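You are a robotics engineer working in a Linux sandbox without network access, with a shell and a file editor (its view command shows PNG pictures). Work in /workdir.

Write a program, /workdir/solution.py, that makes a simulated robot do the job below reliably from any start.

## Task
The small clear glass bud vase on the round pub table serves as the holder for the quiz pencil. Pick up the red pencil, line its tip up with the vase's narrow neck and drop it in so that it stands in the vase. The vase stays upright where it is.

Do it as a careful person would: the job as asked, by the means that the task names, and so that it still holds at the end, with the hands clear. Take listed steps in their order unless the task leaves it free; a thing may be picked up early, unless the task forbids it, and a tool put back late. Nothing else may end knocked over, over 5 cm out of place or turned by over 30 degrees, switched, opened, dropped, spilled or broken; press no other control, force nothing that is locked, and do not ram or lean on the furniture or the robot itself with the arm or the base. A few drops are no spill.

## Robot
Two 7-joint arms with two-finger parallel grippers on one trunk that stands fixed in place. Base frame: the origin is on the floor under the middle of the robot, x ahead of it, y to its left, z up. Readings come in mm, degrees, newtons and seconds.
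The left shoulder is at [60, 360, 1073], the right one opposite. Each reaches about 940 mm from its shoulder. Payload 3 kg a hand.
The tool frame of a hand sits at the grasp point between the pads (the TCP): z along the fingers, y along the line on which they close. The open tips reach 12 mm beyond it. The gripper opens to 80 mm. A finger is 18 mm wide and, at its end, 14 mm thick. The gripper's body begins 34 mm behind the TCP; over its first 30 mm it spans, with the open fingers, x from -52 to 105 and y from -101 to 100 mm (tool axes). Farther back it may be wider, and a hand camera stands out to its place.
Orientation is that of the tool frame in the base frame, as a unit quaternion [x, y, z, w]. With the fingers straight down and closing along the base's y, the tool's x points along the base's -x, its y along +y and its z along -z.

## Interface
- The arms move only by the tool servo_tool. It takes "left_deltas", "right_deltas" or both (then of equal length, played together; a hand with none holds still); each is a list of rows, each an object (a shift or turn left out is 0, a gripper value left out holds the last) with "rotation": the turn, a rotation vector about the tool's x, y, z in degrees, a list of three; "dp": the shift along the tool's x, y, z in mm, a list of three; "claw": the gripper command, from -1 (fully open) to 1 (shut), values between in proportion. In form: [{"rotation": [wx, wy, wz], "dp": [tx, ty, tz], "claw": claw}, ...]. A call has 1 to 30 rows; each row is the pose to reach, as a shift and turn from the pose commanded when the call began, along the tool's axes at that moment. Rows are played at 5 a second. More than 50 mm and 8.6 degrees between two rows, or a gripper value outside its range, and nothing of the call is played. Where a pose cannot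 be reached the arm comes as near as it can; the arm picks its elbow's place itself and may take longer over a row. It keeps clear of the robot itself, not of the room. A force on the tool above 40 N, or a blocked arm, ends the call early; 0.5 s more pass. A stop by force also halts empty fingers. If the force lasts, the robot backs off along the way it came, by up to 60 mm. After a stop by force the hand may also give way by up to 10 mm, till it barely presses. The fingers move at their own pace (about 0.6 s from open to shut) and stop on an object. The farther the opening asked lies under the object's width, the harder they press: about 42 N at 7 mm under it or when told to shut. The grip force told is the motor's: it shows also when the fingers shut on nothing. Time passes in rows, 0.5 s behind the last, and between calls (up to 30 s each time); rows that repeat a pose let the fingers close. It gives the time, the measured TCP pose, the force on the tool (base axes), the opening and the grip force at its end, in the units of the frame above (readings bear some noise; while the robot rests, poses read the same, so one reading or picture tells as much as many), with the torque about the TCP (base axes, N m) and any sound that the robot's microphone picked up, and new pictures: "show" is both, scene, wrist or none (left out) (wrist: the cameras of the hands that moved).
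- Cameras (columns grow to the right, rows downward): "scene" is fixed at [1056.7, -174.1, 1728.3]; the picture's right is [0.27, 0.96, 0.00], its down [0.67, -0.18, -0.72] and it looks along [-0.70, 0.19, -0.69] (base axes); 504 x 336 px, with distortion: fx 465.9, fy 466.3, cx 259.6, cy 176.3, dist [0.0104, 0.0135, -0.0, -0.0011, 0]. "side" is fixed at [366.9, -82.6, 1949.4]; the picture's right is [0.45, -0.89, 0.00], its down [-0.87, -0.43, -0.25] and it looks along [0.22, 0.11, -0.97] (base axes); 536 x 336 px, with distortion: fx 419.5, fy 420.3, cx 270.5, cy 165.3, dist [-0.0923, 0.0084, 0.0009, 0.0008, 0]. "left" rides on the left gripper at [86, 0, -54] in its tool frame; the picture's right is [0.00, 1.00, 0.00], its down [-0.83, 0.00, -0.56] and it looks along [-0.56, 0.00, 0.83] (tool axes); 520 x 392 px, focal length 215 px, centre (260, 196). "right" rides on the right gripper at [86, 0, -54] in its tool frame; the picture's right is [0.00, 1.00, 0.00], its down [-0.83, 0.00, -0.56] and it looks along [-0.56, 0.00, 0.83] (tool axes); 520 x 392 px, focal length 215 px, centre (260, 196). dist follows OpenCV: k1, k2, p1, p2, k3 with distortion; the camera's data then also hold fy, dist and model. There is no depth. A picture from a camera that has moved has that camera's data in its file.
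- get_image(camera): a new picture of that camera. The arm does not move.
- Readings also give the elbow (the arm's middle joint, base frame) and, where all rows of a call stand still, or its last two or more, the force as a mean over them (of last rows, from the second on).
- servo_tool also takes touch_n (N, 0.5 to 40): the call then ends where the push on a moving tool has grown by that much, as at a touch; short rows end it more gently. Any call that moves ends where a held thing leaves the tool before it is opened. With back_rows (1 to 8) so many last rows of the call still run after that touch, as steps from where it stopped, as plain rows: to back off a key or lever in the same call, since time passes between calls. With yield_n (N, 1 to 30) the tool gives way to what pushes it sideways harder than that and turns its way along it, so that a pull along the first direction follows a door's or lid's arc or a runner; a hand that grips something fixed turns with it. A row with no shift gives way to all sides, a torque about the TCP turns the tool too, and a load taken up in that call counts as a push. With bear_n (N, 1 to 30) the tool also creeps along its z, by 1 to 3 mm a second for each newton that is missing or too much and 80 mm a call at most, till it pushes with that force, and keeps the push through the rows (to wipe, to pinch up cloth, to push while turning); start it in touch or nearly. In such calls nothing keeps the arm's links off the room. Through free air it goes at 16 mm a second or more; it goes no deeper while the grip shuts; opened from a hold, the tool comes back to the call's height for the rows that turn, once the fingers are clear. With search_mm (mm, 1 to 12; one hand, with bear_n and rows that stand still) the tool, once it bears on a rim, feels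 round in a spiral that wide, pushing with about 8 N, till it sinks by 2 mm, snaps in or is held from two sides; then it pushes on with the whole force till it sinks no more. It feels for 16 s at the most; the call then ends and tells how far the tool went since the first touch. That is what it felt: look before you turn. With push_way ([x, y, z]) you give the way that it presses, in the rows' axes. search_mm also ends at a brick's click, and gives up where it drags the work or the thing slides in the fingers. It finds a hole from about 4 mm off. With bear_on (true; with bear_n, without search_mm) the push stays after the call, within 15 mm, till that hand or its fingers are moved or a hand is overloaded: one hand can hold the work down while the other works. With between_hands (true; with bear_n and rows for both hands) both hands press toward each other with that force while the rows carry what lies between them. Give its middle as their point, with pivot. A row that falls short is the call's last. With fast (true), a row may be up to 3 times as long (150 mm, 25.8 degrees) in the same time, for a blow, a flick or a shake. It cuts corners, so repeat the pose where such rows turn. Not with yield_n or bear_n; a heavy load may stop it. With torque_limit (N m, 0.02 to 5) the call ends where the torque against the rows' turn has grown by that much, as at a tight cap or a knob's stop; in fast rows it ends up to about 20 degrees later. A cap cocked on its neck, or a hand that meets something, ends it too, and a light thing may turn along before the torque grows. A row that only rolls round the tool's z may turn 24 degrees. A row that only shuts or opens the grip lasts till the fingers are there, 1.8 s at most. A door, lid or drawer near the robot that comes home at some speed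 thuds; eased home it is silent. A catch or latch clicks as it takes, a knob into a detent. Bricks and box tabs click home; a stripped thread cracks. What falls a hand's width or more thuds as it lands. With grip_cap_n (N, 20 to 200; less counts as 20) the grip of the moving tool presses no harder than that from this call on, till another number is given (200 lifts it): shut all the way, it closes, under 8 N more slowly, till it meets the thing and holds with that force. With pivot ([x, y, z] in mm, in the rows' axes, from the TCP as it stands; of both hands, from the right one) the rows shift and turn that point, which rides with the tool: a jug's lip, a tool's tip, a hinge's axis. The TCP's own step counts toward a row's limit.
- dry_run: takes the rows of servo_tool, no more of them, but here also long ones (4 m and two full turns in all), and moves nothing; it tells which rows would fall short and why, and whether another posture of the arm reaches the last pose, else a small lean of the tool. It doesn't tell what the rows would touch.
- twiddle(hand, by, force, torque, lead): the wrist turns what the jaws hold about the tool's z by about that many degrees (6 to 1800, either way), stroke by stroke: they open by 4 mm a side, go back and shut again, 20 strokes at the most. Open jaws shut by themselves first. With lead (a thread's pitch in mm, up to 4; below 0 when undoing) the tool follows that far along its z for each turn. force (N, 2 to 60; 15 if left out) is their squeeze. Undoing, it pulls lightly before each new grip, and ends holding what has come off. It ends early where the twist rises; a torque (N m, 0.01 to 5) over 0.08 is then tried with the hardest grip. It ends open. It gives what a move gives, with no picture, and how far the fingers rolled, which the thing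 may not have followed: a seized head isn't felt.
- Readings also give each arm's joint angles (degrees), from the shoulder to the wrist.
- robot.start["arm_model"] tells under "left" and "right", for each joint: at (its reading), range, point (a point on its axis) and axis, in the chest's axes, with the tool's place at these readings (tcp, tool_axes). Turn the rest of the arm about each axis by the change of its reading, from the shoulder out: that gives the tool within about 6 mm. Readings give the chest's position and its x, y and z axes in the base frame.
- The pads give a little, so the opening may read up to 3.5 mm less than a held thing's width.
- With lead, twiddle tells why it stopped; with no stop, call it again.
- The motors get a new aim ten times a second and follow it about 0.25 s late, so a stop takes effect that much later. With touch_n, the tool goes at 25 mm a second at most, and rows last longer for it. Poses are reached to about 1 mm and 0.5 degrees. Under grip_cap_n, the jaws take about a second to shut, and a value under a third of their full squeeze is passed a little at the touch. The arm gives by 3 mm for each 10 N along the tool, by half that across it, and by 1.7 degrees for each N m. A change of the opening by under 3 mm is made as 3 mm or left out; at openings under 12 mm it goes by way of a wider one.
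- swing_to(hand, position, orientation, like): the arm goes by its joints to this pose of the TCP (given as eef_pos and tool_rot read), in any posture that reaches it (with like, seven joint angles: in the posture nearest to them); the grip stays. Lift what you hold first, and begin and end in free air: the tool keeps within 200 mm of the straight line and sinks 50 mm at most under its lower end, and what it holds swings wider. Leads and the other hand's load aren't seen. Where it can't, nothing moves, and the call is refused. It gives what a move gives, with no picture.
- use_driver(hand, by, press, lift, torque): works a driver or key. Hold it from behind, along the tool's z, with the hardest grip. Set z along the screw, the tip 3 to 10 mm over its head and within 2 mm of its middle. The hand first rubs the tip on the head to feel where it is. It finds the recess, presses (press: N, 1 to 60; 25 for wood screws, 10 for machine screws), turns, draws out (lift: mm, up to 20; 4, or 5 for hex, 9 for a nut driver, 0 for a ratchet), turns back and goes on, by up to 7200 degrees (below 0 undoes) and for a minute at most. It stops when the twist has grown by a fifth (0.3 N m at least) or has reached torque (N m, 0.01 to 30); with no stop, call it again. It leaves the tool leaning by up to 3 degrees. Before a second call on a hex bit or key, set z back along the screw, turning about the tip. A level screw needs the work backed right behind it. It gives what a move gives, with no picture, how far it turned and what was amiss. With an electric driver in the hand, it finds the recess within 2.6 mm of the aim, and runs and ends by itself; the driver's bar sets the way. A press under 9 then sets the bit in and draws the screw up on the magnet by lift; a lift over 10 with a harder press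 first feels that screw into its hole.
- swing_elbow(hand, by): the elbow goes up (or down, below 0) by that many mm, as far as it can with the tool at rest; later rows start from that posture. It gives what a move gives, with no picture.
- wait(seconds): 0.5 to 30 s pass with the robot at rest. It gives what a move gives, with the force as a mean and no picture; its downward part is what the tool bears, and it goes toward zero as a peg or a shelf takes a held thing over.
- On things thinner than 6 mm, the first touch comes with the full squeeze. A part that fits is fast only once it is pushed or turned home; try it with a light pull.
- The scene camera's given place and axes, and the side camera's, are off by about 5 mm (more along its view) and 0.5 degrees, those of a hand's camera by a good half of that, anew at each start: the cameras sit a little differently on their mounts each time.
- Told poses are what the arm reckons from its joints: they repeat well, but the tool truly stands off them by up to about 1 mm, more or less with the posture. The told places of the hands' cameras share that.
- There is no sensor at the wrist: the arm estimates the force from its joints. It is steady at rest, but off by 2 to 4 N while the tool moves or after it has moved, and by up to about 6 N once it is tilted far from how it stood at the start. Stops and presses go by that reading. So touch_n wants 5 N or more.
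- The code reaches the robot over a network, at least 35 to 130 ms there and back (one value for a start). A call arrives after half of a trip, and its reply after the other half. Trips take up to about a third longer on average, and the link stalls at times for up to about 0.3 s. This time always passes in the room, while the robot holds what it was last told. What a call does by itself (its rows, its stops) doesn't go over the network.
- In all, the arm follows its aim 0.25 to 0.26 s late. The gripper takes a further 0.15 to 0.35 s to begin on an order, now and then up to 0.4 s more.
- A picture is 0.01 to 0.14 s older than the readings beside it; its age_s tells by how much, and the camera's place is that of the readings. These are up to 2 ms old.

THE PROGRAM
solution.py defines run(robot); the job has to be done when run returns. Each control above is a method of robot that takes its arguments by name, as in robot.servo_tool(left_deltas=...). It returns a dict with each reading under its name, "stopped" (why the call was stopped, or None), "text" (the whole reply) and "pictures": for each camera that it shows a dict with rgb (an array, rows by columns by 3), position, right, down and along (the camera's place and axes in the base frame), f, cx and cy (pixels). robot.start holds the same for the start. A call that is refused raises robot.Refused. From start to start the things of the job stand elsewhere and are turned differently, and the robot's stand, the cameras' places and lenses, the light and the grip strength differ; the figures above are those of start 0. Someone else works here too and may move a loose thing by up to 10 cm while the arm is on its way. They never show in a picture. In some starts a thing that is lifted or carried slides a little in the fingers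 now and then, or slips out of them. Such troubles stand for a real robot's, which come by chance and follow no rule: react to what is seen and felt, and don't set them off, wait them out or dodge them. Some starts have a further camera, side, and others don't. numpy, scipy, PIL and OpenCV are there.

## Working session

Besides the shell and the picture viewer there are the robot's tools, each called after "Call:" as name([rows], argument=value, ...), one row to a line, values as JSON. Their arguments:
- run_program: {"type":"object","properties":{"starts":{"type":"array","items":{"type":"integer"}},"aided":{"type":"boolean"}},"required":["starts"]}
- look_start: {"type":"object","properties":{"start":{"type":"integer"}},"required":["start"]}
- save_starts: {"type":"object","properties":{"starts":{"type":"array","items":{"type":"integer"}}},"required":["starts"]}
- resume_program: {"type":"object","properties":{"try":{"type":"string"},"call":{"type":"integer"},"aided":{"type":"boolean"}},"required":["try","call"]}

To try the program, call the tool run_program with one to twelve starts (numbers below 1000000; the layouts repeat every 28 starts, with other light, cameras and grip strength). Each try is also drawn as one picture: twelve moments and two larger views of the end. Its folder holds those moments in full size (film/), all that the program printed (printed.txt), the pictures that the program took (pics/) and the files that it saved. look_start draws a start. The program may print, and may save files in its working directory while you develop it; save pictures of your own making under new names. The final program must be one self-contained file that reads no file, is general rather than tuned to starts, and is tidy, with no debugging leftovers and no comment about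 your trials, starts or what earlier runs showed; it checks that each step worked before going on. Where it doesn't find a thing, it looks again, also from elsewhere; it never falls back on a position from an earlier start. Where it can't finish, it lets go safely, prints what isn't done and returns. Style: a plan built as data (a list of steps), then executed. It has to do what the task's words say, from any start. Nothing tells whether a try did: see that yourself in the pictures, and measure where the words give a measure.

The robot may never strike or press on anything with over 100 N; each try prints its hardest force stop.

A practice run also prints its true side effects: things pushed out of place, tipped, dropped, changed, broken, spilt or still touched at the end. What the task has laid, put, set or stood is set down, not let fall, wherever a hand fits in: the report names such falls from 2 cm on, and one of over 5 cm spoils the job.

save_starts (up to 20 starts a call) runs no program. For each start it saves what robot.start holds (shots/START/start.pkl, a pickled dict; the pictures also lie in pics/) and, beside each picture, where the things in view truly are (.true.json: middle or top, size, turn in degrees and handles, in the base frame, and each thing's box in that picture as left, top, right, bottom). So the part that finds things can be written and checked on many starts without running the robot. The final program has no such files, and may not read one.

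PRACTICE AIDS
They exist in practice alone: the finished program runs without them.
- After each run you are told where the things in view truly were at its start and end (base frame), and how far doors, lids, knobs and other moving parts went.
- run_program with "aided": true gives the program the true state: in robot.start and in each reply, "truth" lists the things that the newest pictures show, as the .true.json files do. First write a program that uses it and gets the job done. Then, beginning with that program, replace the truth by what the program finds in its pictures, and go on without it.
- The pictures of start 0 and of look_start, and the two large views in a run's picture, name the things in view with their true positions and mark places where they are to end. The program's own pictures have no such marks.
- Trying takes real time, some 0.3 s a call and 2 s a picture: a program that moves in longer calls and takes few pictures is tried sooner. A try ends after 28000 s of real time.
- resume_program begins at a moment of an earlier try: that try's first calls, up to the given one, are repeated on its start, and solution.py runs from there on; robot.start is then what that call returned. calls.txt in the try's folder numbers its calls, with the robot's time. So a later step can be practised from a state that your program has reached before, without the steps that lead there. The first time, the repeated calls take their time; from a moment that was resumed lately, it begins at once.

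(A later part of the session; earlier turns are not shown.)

```bash
cd /workdir; mkdir -p dev; python3 - <<'E'
import cv2, numpy as np, pickle
def sheet(ids,name):
    rows=[]
    for i in ids:
        s=pickle.load(open(f'shots/{i}/start.pkl','rb'))
        ims=[]
        for c in ['scene','side','left','right']:
            im=s['pictures'][c]['rgb'][:,:,::-1]
            im=cv2.resize(im,(480,340),interpolation=cv2.INTER_AREA).copy()
            cv2.putText(im,f'{i} {c}',(5,20),0,0.6,(0,255,255),1)
            ims.append(im)
        rows.append(np.hstack(ims))
    cv2.imwrite(name,np.vstack(rows))
sheet([1,2,3,4],'dev/a.png'); sheet([5,6,8,12],'dev/b.png'); sheet([14,16,22,26],'dev/c.png')
for i in range(0,40):
    s=pickle.load(open(f'shots/{i}/start.pkl','rb'))
    print(i,[(c,s['pictures'][c]['position'].round().tolist(),s['pictures'][c]['rgb'].shape[:2],s['pictures'][c]['f']) for c in ('scene','side')], s['pictures']['left']['f'],s['pictures']['right']['f'],s['pictures']['left']['rgb'].shape,'dist' in s['pictures']['left'])
E
```

```text
0 [('scene', [1057.0, -174.0, 1728.0], (336, 504), 465.9), ('side', [367.0, -83.0, 1949.0], (336, 536), 419.5)] 215.2 215.2 (392, 520, 3) False
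1 [('scene', [1084.0, -204.0, 1684.0], (336, 504), 429.3), ('side', [545.0, -83.0, 1971.0], (336, 536), 419.5)] 215.2 215.2 (392, 520, 3) False
2 [('scene', [1002.0, 84.0, 1775.0], (336, 504), 413.8), ('side', [420.0, -30.0, 1958.0], (336, 536), 379.8)] 215.2 215.2 (392, 520, 3) False
3 [('scene', [1260.0, -118.0, 1997.0], (336, 504), 465.9), ('side', [712.0, -83.0, 2287.0], (336, 536), 419.5)] 215.2 215.2 (392, 520, 3) False
4 [('scene', [1017.0, -181.0, 1823.0], (336, 504), 404.6), ('side', [312.0, 147.0, 1960.0], (336, 536), 419.5)] 215.2 215.2 (392, 520, 3) False
5 [('scene', [1208.0, 487.0, 1943.0], (336, 504), 465.9), ('side', [312.0, 33.0, 1915.0], (336, 536), 419.5)] 215.2 215.2 (392, 520, 3) False
6 [('scene', [1269.0, -122.0, 1617.0], (336, 504), 427.6), ('side', [763.0, 117.0, 1958.0], (336, 536), 419.5)] 215.2 215.2 (392, 520, 3) False
7 [('scene', [931.0, 496.0, 1694.0], (336, 504), 465.9), ('side', [498.0, -131.0, 1970.0], (336, 536), 419.5)] 215.2 215.2 (392, 520, 3) False
8 [('scene', [836.0, -417.0, 1736.0], (336, 504), 465.9), ('side', [740.0, 22.0, 2265.0], (336, 536), 419.5)] 215.2 215.2 (392, 520, 3) False
9 [('scene', [1258.0, -32.0, 1612.0], (336, 504), 457.9), ('side', [698.0, -110.0, 1973.0], (336, 536), 389.9)] 215.2 215.2 (392, 520, 3) False
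10 [('scene', [1344.0, 389.0, 1960.0], (336, 504), 465.9), ('side', [748.0, -60.0, 1985.0], (336, 536), 419.5)] 215.2 215.2 (392, 520, 3) False
11 [('scene', [1027.0, 238.0, 1652.0], (336, 504), 465.9), ('side', [276.0, 12.0, 1893.0], (336, 536), 419.5)] 215.2 215.2 (392, 520, 3) False
12 [('scene', [749.0, 544.0, 1701.0], (336, 504), 465.9), ('side', [197.0, 10.0, 1985.0], (336, 536), 330.8)] 215.2 215.2 (392, 520, 3) False
13 [('scene', [1008.0, 126.0, 1773.0], (336, 504), 454.6), ('side', [446.0, -56.0, 1942.0], (336, 536), 419.5)] 215.2 215.2 (392, 520, 3) False
14 [('scene', [1030.0, 96.0, 1645.0], (336, 504), 439.9), ('side', [412.0, -45.0, 1962.0], (336, 536), 336.3)] 215.2 215.2 (392, 520, 3) False
15 [('scene', [1109.0, 147.0, 1715.0], (336, 504), 428.4), ('side', [652.0, -310.0, 1948.0], (336, 536), 419.5)] 215.2 215.2 (392, 520, 3) False
16 [('scene', [1109.0, 383.0, 1742.0], (336, 504), 419.3), ('side', [451.0, 166.0, 1995.0], (336, 536), 337.2)] 215.2 215.2 (392, 520, 3) False
17 [('scene', [1041.0, 237.0, 1691.0], (336, 504), 452.1), ('side', [445.0, 99.0, 1965.0], (336, 536), 419.5)] 215.2 215.2 (392, 520, 3) False
18 [('scene', [843.0, 438.0, 1685.0], (336, 504), 448.8), ('side', [956.0, -234.0, 2233.0], (336, 536), 419.5)] 215.2 215.2 (392, 520, 3) False
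19 [('scene', [1047.0, -336.0, 1730.0], (336, 504), 414.6), ('side', [477.0, -289.0, 1944.0], (336, 536), 419.5)] 215.2 215.2 (392, 520, 3) False
20 [('scene', [1001.0, -16.0, 1743.0], (336, 504), 453.7), ('side', [337.0, -39.0, 1905.0], (336, 536), 419.5)] 215.2 215.2 (392, 520, 3) False
21 [('scene', [1022.0, -350.0, 1740.0], (336, 504), 403.1), ('side', [288.0, -142.0, 1960.0], (336, 536), 416.0)] 215.2 215.2 (392, 520, 3) False
22 [('scene', [1003.0, 110.0, 1835.0], (336, 504), 429.0), ('side', [516.0, -204.0, 2029.0], (336, 536), 419.5)] 215.2 215.2 (392, 520, 3) False
23 [('scene', [1132.0, 105.0, 1615.0], (336, 504), 437.2), ('side', [615.0, 50.0, 1963.0], (336, 536), 419.5)] 215.2 215.2 (392, 520, 3) False
24 [('scene', [1018.0, 107.0, 1771.0], (336, 504), 465.9), ('side', [306.0, 66.0, 1907.0], (336, 536), 419.5)] 215.2 215.2 (392, 520, 3) False
25 [('scene', [1176.0, -191.0, 1688.0], (336, 504), 403.0), ('side', [610.0, 173.0, 1983.0], (336, 536), 419.5)] 215.2 215.2 (392, 520, 3) False
26 [('scene', [956.0, 225.0, 1795.0], (336, 504), 454.7), ('side', [426.0, -47.0, 1984.0], (336, 536), 381.6)] 215.2 215.2 (392, 520, 3) False
27 [('scene', [1199.0, 296.0, 1612.0], (336, 504), 381.3), ('side', [1034.0, 50.0, 2282.0], (336, 536), 419.5)] 215.2 215.2 (392, 520, 3) False
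28 [('scene', [1037.0, 400.0, 1590.0], (336, 504), 441.1), ('side', [360.0, 158.0, 2300.0], (336, 536), 419.5)] 215.2 215.2 (392, 520, 3) False
29 [('scene', [1255.0, -383.0, 1970.0], (336, 504), 465.9), ('side', [410.0, 38.0, 1954.0], (336, 536), 363.4)] 215.2 215.2 (392, 520, 3) False
30 [('scene', [1092.0, 347.0, 1649.0], (336, 504), 465.9), ('side', [492.0, -69.0, 1982.0], (336, 536), 419.5)] 215.2 215.2 (392, 520, 3) False
31 [('scene', [925.0, -225.0, 1791.0], (336, 504), 415.7), ('side', [326.0, 102.0, 1926.0], (336, 536), 345.7)] 215.2 215.2 (392, 520, 3) False
32 [('scene', [1070.0, 212.0, 1745.0], (336, 504), 386.1), ('side', [529.0, -134.0, 1998.0], (336, 536), 419.5)] 215.2 215.2 (392, 520, 3) False
33 [('scene', [1002.0, -126.0, 1717.0], (336, 504), 465.9), ('side', [367.0, -11.0, 1922.0], (336, 536), 419.5)] 215.2 215.2 (392, 520, 3) False
34 [('scene', [1086.0, 619.0, 1978.0], (336, 504), 465.9), ('side', [580.0, -13.0, 1980.0], (336, 536), 419.5)] 215.2 215.2 (392, 520, 3) False
35 [('scene', [1158.0, -56.0, 1665.0], (336, 504), 405.9), ('side', [774.0, 57.0, 2321.0], (336, 536), 419.5)] 215.2 215.2 (392, 520, 3) False
36 [('scene', [1259.0, -176.0, 1938.0], (336, 504), 465.9), ('side', [568.0, -96.0, 1937.0], (336, 536), 419.5)] 215.2 215.2 (392, 520, 3) False
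37 [('scene', [839.0, 494.0, 1796.0], (336, 504), 356.6), ('side', [534.0, -29.0, 1996.0], (336, 536), 419.5)] 215.2 215.2 (392, 520, 3) False
38 [('scene', [987.0, 754.0, 2010.0], (336, 504), 465.9), ('side', [823.0, -79.0, 1981.0], (336, 536), 419.5)] 215.2 215.2 (392, 520, 3) False
39 [('scene', [948.0, 130.0, 1787.0], (336, 504), 465.9), ('side', [255.0, 153.0, 1924.0], (336, 536), 419.5)] 215.2 215.2 (392, 520, 3) False
```

View /workdir/dev/a.png

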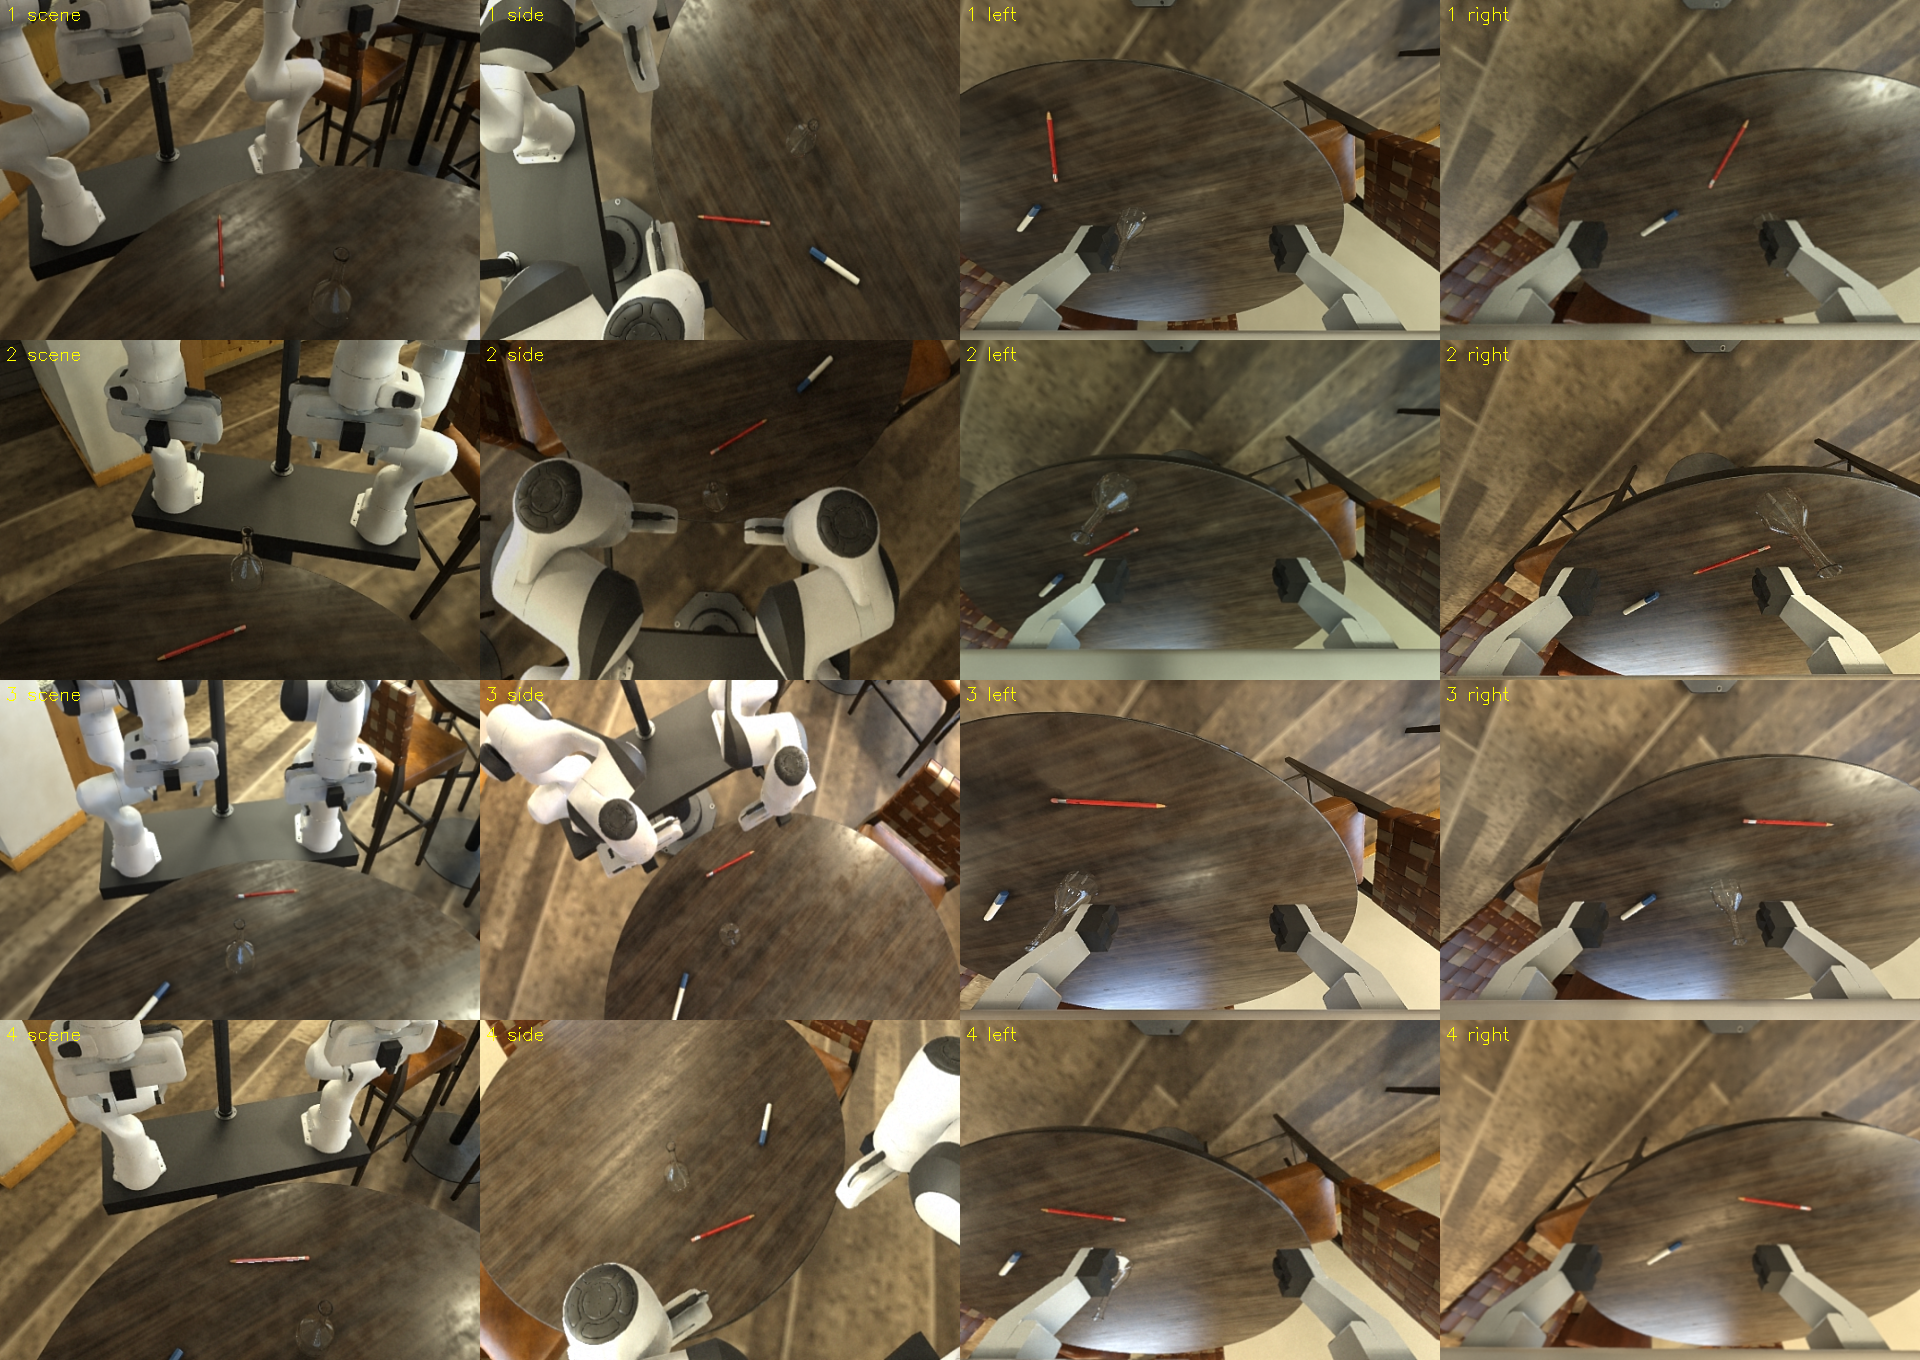

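View /workdir/dev/b.png

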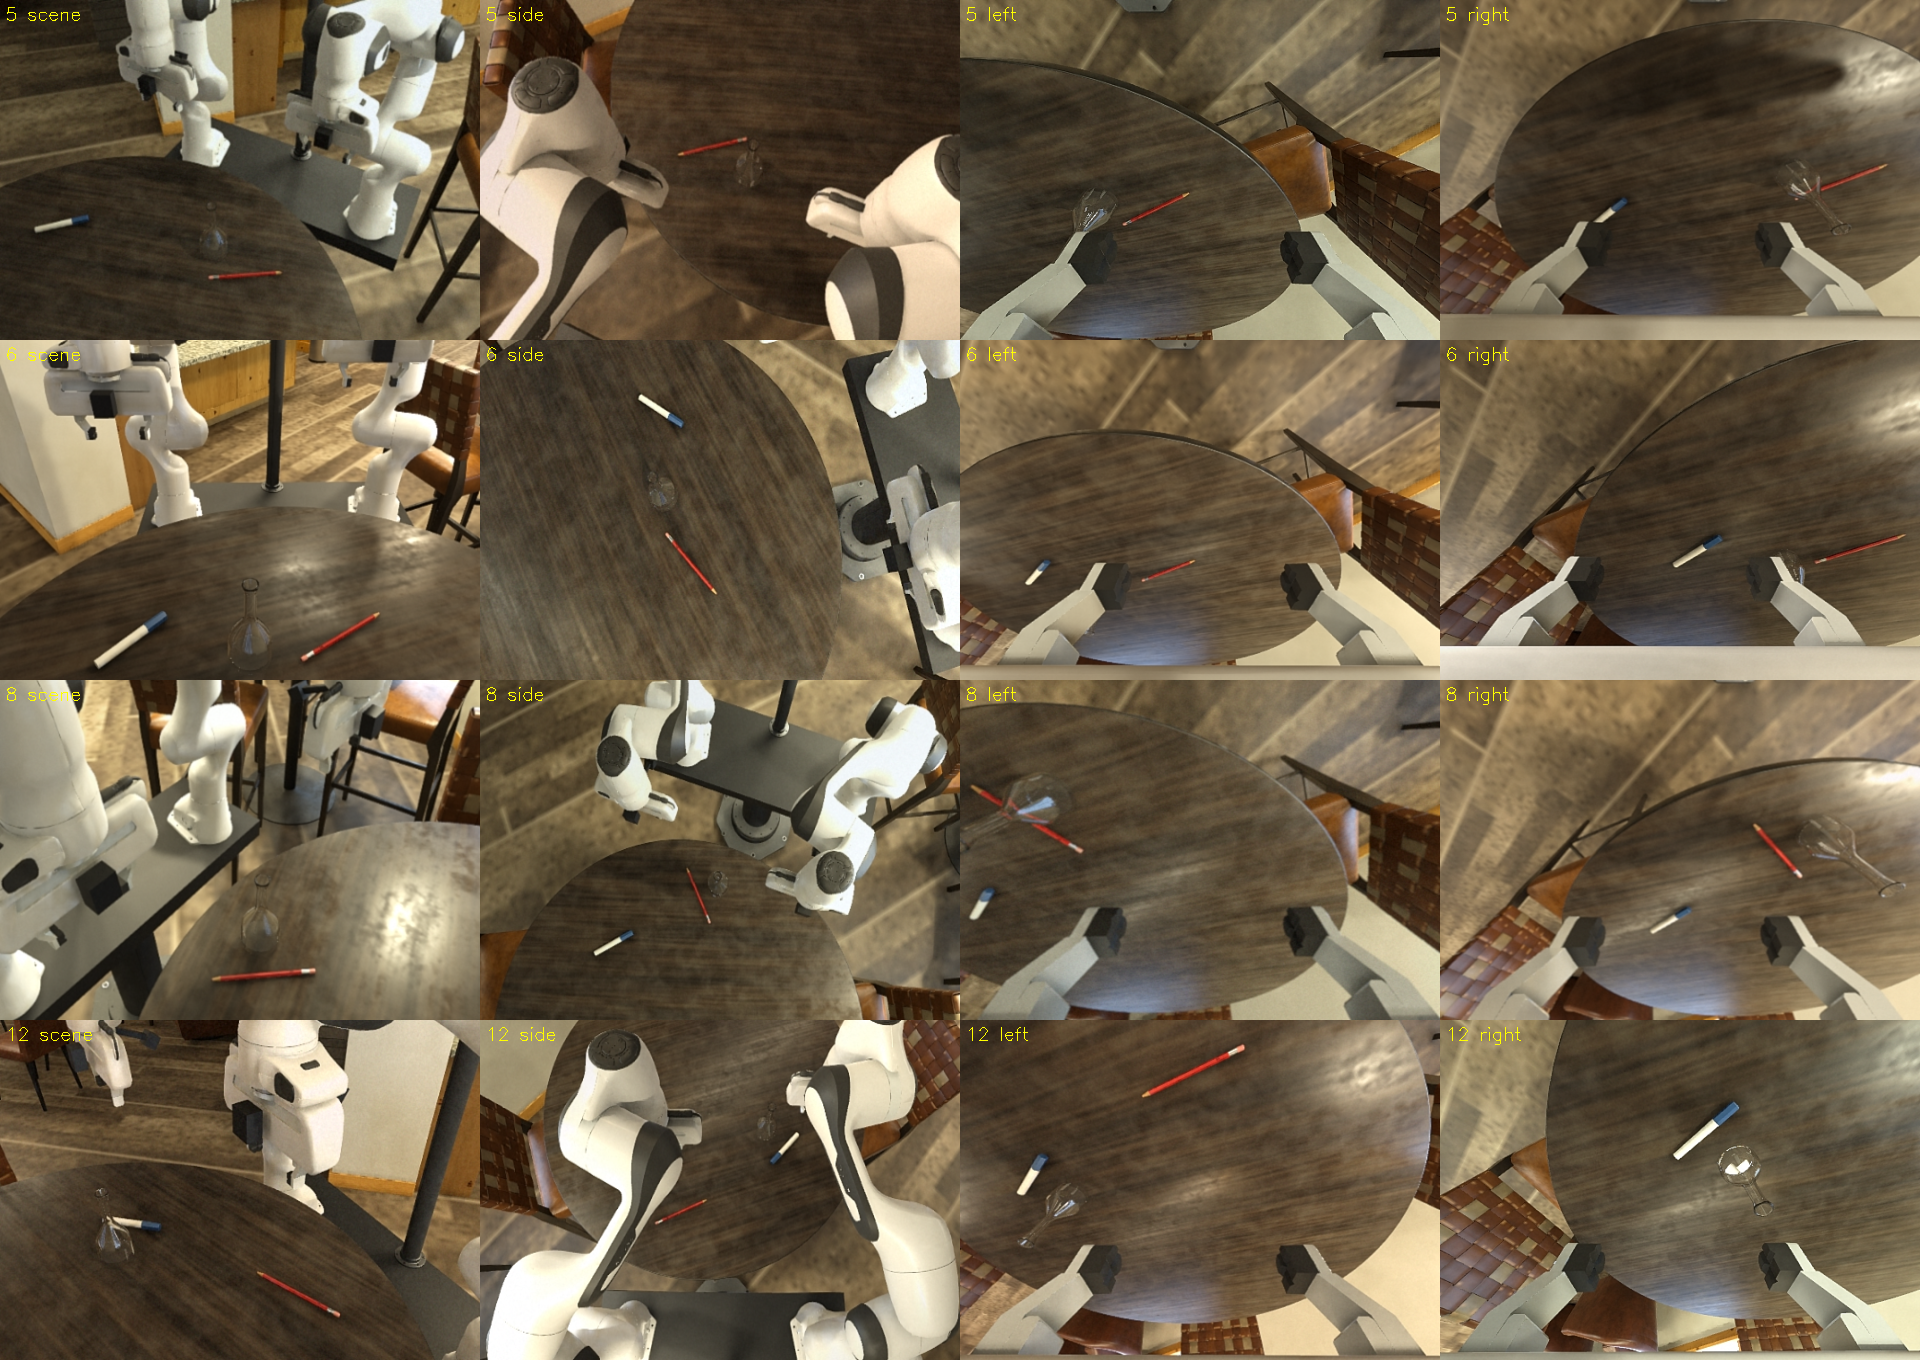

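```bash
cd /workdir; cat > dev/base.py <<'E'
import numpy as np, cv2, pickle
from scipy.spatial.transform import Rotation as Rot
UP = np.array([0., 0., 1.])
def unit(v):
    v = np.asarray(v, float); return v / np.linalg.norm(v)
class Rig:
    def __init__(s, robot):
        s.robot = robot; s.last = robot.start; s.log=[]
    def pose(s, h):
        return np.array(s.last[h + '_eef_pos'], float), Rot.from_quat(s.last[h + '_tool_rot']).as_matrix()
    def move(s, h, p, R, claw=None, step=40, turn=7.5, **kw):
        for _ in range(4):
            p0, R0 = s.pose(h)
            dp = R0.T @ (np.asarray(p) - p0); w = np.degrees(Rot.from_matrix(R0.T @ R).as_rotvec())
            n = max(1, int(np.ceil(max(np.linalg.norm(dp) / step, np.linalg.norm(w) / turn))))
            rows = [dict(dp=(dp * k / n).tolist(), rotation=(w * k / n).tolist()) for k in range(1, n + 1)]
            if claw is not None:
                for r in rows: r['claw'] = claw
            s.last = s.robot.servo_tool(**{h + '_deltas': rows[:30]}, **kw)
            if n <= 30: break
        p1, R1 = s.pose(h)
        print('move', h, np.round(p), 'err', np.round(p1 - p, 1), round(np.degrees(Rot.from_matrix(R1.T @ R).magnitude()), 1), s.last['stopped'], s.last[h+'_joint angles'])
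    def shot(s, c):
        r = s.robot.get_image(camera=c); s.log.append((c, r)); return r['pictures'][c]
CAM_P = np.array([86., 0, -54]); CAM_R = np.array([[0, 1., 0], [-.8275, 0, -.5615], [-.5615, 0, .8275]]).T
def tool_for_view(eye, target, right):
    a = unit(np.asarray(target, float) - eye); r = unit(right - a * (a @ right)); d = np.cross(a, r)
    R = np.column_stack([r, d, a]) @ CAM_R.T
    R = Rot.from_matrix(R).as_matrix()
    return eye - R @ CAM_P, R
E
cat dev/base.py > solution.py; cat >> solution.py <<'E'
def run(robot):
    g = Rig(robot)
    print(robot.start['truth'])
    r = robot.get_image(camera='scene'); print(r.keys()); print(r['text'])
    V = np.array([634., -143, 1216])
    def view(h, az, el, dist, tgt, flip=1):
        a = np.array([np.cos(np.radians(az)) * np.cos(np.radians(el)), np.sin(np.radians(az)) * np.cos(np.radians(el)), -np.sin(np.radians(el))])
        right = flip*np.array([-np.sin(np.radians(az)), np.cos(np.radians(az)), 0])
        p, R = tool_for_view(tgt - a * dist, tgt, right)
        g.move(h, p, R); g.shot(h)
    view('right', 10, 56, 260, V)
    view('right', 10, 56, 190, V)
    view('right', 10, 75, 190, V)
    view('right', 10, 35, 200, V)
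    view('right', 10, 35, 260, V)
    g.shot('scene')
    view('right', 70, 35, 220, V)
    view('right', 70, 20, 220, V)
    g.shot('scene')
    # look at the left hand
    pl, Rl = g.pose('left')
    view('right', 70, 35, 330, V)
    g.move('left', np.array([560,120,1250.]), Rl)
    g.shot('right')
    g.move('left', np.array([560,120,1250.]), Rot.from_euler('z',-90,degrees=True).as_matrix()@Rl)
    g.shot('right'); g.shot('scene')
    print(g.last['text'])
    print(robot.dry_run(left_deltas=[dict(dp=[-500,0,100])])['text'])
    pickle.dump(g.log, open('log.pkl', 'wb'))
E
```

```text
(no output)
```

Call:
run_program(starts=[0], aided=true)

```text
start 0: the program ran to its end; ended at 17 s after 25 calls; force stops 0; side effects: none; picture: runs/003_start0/film.png
truly, at the start (base frame, mm): pencil middle [628.0, 139.0, 1070.0], turned 170.0 degrees; bud vase top [634.0, -143.0, 1078.0], turned 96.0 degrees; bud vase middle [634.0, -143.0, 1141.0], turned 96.0 degrees; marker middle [721.0, -269.0, 1075.0], turned -135.0 degrees
truly, at the end (base frame, mm): pencil middle [628.0, 139.0, 1070.0], turned 170.0 degrees; bud vase top [634.0, -143.0, 1078.0], turned 96.0 degrees; bud vase middle [634.0, -143.0, 1141.0], turned 96.0 degrees; marker middle [721.0, -269.0, 1075.0], turned -135.0 degrees
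8.0, 139.0, 1070.0], 'size': [172.0, 8.0, 8.0], 'yaw': 170.0, 'tilt': 0, 'foot_top_z': [1066.0, 1074.0]}, {'name': 'bud vase', 'top': [634.0, -143.0, 1078.0], 'size': [47.0, 47.0], 'yaw': 96.0}, {'name': 'bud vase', 'centre': [634.0, -143.0, 1141.0], 'size': [69.0, 69.0, 150.0], 'yaw': 96.0, 'tilt': 0, 'foot_top_z': [1066.0, 1216.0]}, {'name': 'marker', 'centre': [721.0, -269.0, 1075.0], 'size': [15.0, 130.0, 17.0], 'yaw': -135.0, 'tilt': 1, 'foot_top_z': [1065.0, 1084.0]}]
dict_keys(['stopped', 'text', 'taken', 'truth', 'pictures'])
taken
move right [ 575. -153. 1377.] err [-0.1 -0.5 -0.5] 0.3 None [12.8, 10.7, 11.3, 58.4, -2.4, 111.2, 13.1]
move right [ 614. -147. 1319.] err [-0.3  0.3  0.7] 0.4 None [12.2, 12.5, 10.9, 65.3, -2.1, 102.4, 12.5]
move right [ 648. -141. 1320.] err [-19.3  -2.3  -0.7] 11.0 None [16.2, 34.8, 10.9, 28.0, -4.8, 125.4, 12.9]
move right [ 571. -154. 1311.] err [-0.  -0.8 -0.1] 0.2 None [2.9, -13.7, 17.7, 104.2, 0.1, 68.3, 11.0]
move right [ 522. -163. 1345.] err [-1.2  0.3 -0.7] 0.2 None [3.7, -20.9, 16.5, 105.8, 2.4, 73.8, 10.1]
move right [ 606. -219. 1322.] err [ 1.2 -0.2  0.9] 0.5 None [8.2, -3.3, 0.0, 89.2, 18.1, 84.5, -62.4]
move right [ 598. -242. 1298.] err [-0.1  0.6  0.3] 0.4 None [6.7, -11.2, -4.0, 105.7, 33.6, 72.7, -73.6]
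move right [ 576. -303. 1385.] err [-0.2 -1.1 -0. ] 0.2 None [4.3, -5.9, -5.7, 82.1, 19.3, 96.4, -67.9]
move left [ 560.  120. 1250.] err [-0.4 -0.1 -0.2] 0.2 None [15.5, -0.5, 10.2, 92.7, 0.0, 87.8, 25.7]
move left [ 560.  120. 1250.] err [ 0.4 -0.1 -0.1] 0.2 None [15.5, -0.4, 10.1, 92.5, 0.0, 87.9, -64.6]
time: 16.6
left_eef_pos: [560.4, 119.9, 1249.9]
left_tool_rot: [0.708, 0.706, 0.0, -0.001]
left_contact_force: [0.1, 0.5, -0.5]
left_torque: [-0.03, 0.1, 0.02]
left_width: 79.9
left_finger_force: 0.0
left_joint angles: [15.5, -0.4, 10.1, 92.5, 0.0, 87.9, -64.6]
left_elbow: [132.0, 324.9, 1390.0]
right_eef_pos: [575.4, -303.7, 1384.9]
right_tool_rot: [-0.563, 0.806, 0.104, 0.147]
right_contact_force: [0.2, -1.3, 1.3]
right_torque: [0.16, 0.19, -0.12]
right_width: 79.9
right_finger_force: 0.1
right_joint angles: [4.3, -5.9, -5.6, 82.1, 19.2, 96.5, -67.8]
right_elbow: [109.9, -363.8, 1396.0]
left joints allow a turn about the tool's z of: [140.0, -180.0]
chest position: [-0.0, 0.0, 1073.1]
chest axes: [[1.0, 0.0, 0.0], [0.0, 1.0, 0.0], [0.0, 0.0, 1.0]]
left hand would fall short: row 1 (row 1: the arm is stretched; short by 210.0 mm and 0.0 degrees; no clear posture reaches the last pose from here)
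```

```bash
cd /workdir; ls runs/003_start0 runs/003_start0/pics; cat runs/003_start0/calls.txt | cut -c1-200 | head -8; python3 - <<'E'
import cv2, numpy as np, pickle
L=pickle.load(open('/workdir/runs/003_start0/log.pkl','rb'))
ims=[cv2.resize(r['pictures'][c]['rgb'][:,:,::-1],(650,490),interpolation=cv2.INTER_CUBIC) for c,r in L]
while len(ims)%3: ims.append(ims[0]*0)
cv2.imwrite('/workdir/dev/a.png',np.vstack([np.hstack(ims[i:i+3]) for i in range(0,len(ims),3)]))
print(L[0][1]['pictures']['right'].keys(), L[0][1]['truth'])
E
```

```text
runs/003_start0:
calls.txt
film
film.png
log.pkl
pics
printed.txt
solution.py

runs/003_start0/pics:
000_left.json
000_left.png
000_right.json
000_right.png
000_scene.json
000_scene.png
000_side.json
000_side.png
001_scene.json
001_scene.png
003_right.json
003_right.png
005_right.json
005_right.png
007_right.json
007_right.png
010_right.json
010_right.png
012_right.json
012_right.png
013_scene.json
013_scene.png
015_right.json
015_right.png
017_right.json
017_right.png
018_scene.json
018_scene.png
020_right.json
020_right.png
022_right.json
022_right.png
025_right.json
025_right.png
026_scene.json
026_scene.png
1 0.1 s get_image
2 1.5 s servo_tool
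3 1.6 s get_image
4 2.5 s servo_tool
5 2.6 s get_image
6 4.0 s servo_tool
7 4.0 s get_image
8 5.7 s servo_tool
dict_keys(['position', 'right', 'down', 'along', 'f', 'cx', 'cy', 'age_s', 'rgb']) [{'name': 'pencil', 'centre': [628.0, 139.0, 1070.0], 'size': [172.0, 8.0, 8.0], 'yaw': 170.0, 'tilt': 0, 'foot_top_z': [1066.0, 1074.0]}, {'name': 'bud vase', 'top': [634.0, -143.0, 1078.0], 'size': [47.0, 47.0], 'yaw': 96.0}, {'name': 'bud vase', 'centre': [634.0, -143.0, 1141.0], 'size': [69.0, 69.0, 150.0], 'yaw': 96.0, 'tilt': 0, 'foot_top_z': [1066.0, 1216.0]}, {'name': 'marker', 'centre': [721.0, -269.0, 1075.0], 'size': [15.0, 130.0, 17.0], 'yaw': -135.0, 'tilt': 1, 'foot_top_z': [1065.0, 1084.0]}]
```

View /workdir/dev/a.png

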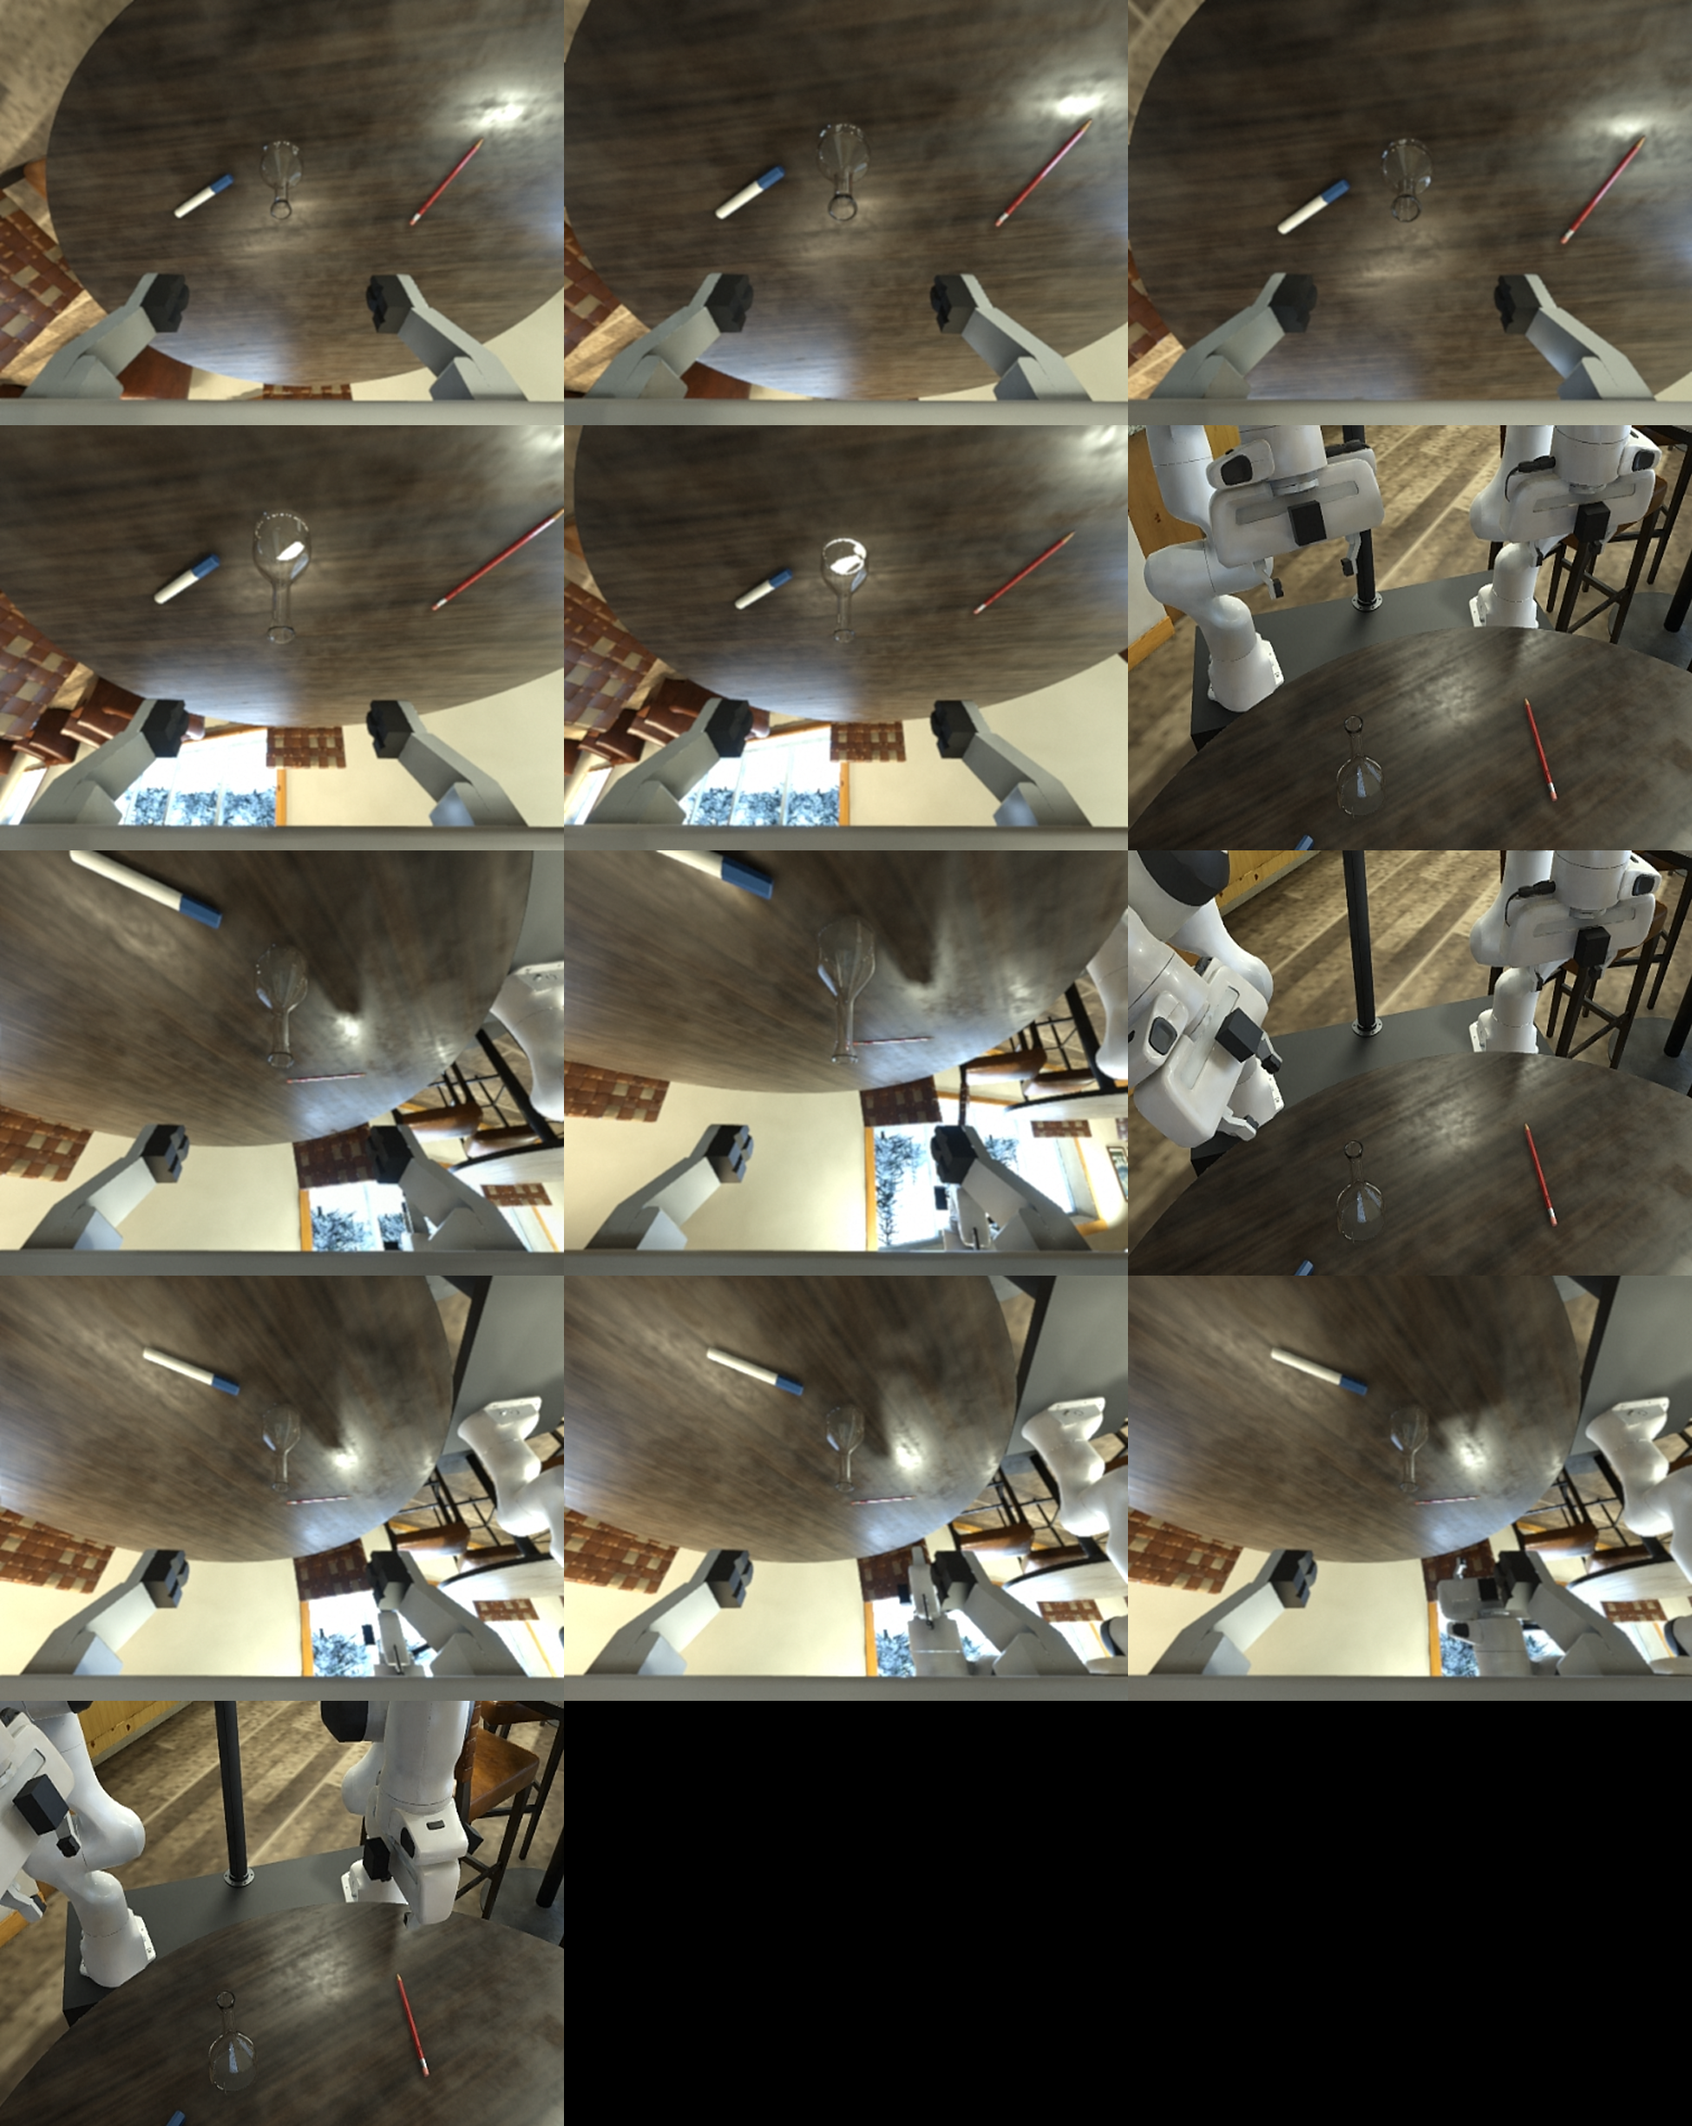

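```bash
cd /workdir; cat > dev/cam.py <<'E'
import numpy as np, cv2
def project(c, P):
    Q = (np.asarray(P, float) - c['position']) @ np.array([c['right'], c['down'], c['along']]).T
    z = np.maximum(Q[..., 2], 1e-3); x, y = Q[..., 0] / z, Q[..., 1] / z
    if 'dist' in c:
        k1, k2, p1, p2, k3 = c['dist']; r2 = x * x + y * y; g = 1 + r2 * (k1 + r2 * (k2 + r2 * k3))
        x, y = x * g + 2 * p1 * x * y + p2 * (r2 + 2 * x * x), y * g + p1 * (r2 + 2 * y * y) + 2 * p2 * x * y
    return np.stack([c['cx'] + c['f'] * x, c['cy'] + c.get('fy', c['f']) * y], -1)
def upright(c, xy, z0, z1, half=50, s=5):
    """resample on the vertical plane through xy that faces the camera"""
    a = np.array([xy[0], xy[1], 0.]) - c['position']; a[2] = 0; a /= np.linalg.norm(a); r = np.array([a[1], -a[0], 0])
    u, z = np.meshgrid(np.arange(-half, half, 1 / s), np.arange(z1, z0, -1 / s))
    P = np.array([xy[0], xy[1], 0.]) + u[..., None] * r + z[..., None] * np.array([0, 0, 1.])
    m = project(c, P).astype(np.float32)
    return cv2.remap(c['rgb'], m[..., 0], m[..., 1], cv2.INTER_CUBIC)
E
python3 - <<'E'
import sys; sys.path.insert(0,'dev')
from cam import *
import pickle
L=pickle.load(open('/workdir/runs/003_start0/log.pkl','rb'))
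ims=[]
for i in [1,3,7]:
    c,r=L[i]; im=upright(r['pictures'][c],(634,-143),1040,1240,50,5)[:,:,::-1]
    im=cv2.convertScaleAbs(im,alpha=1.8).copy()
    for z in range(0,160,10):
        y=int((1240-1066-z)*5); cv2.line(im,(0,y),(15,y),(0,255,255),1); cv2.putText(im,str(z),(18,y+4),0,0.4,(0,255,255),1)
    for u in range(-40,50,10):
        cv2.line(im,(250+u*5,0),(250+u*5,15),(0,255,255),1)
    ims.append(im)
cv2.imwrite('dev/a.png',np.hstack(ims))
E
```

```text
(no output)
```

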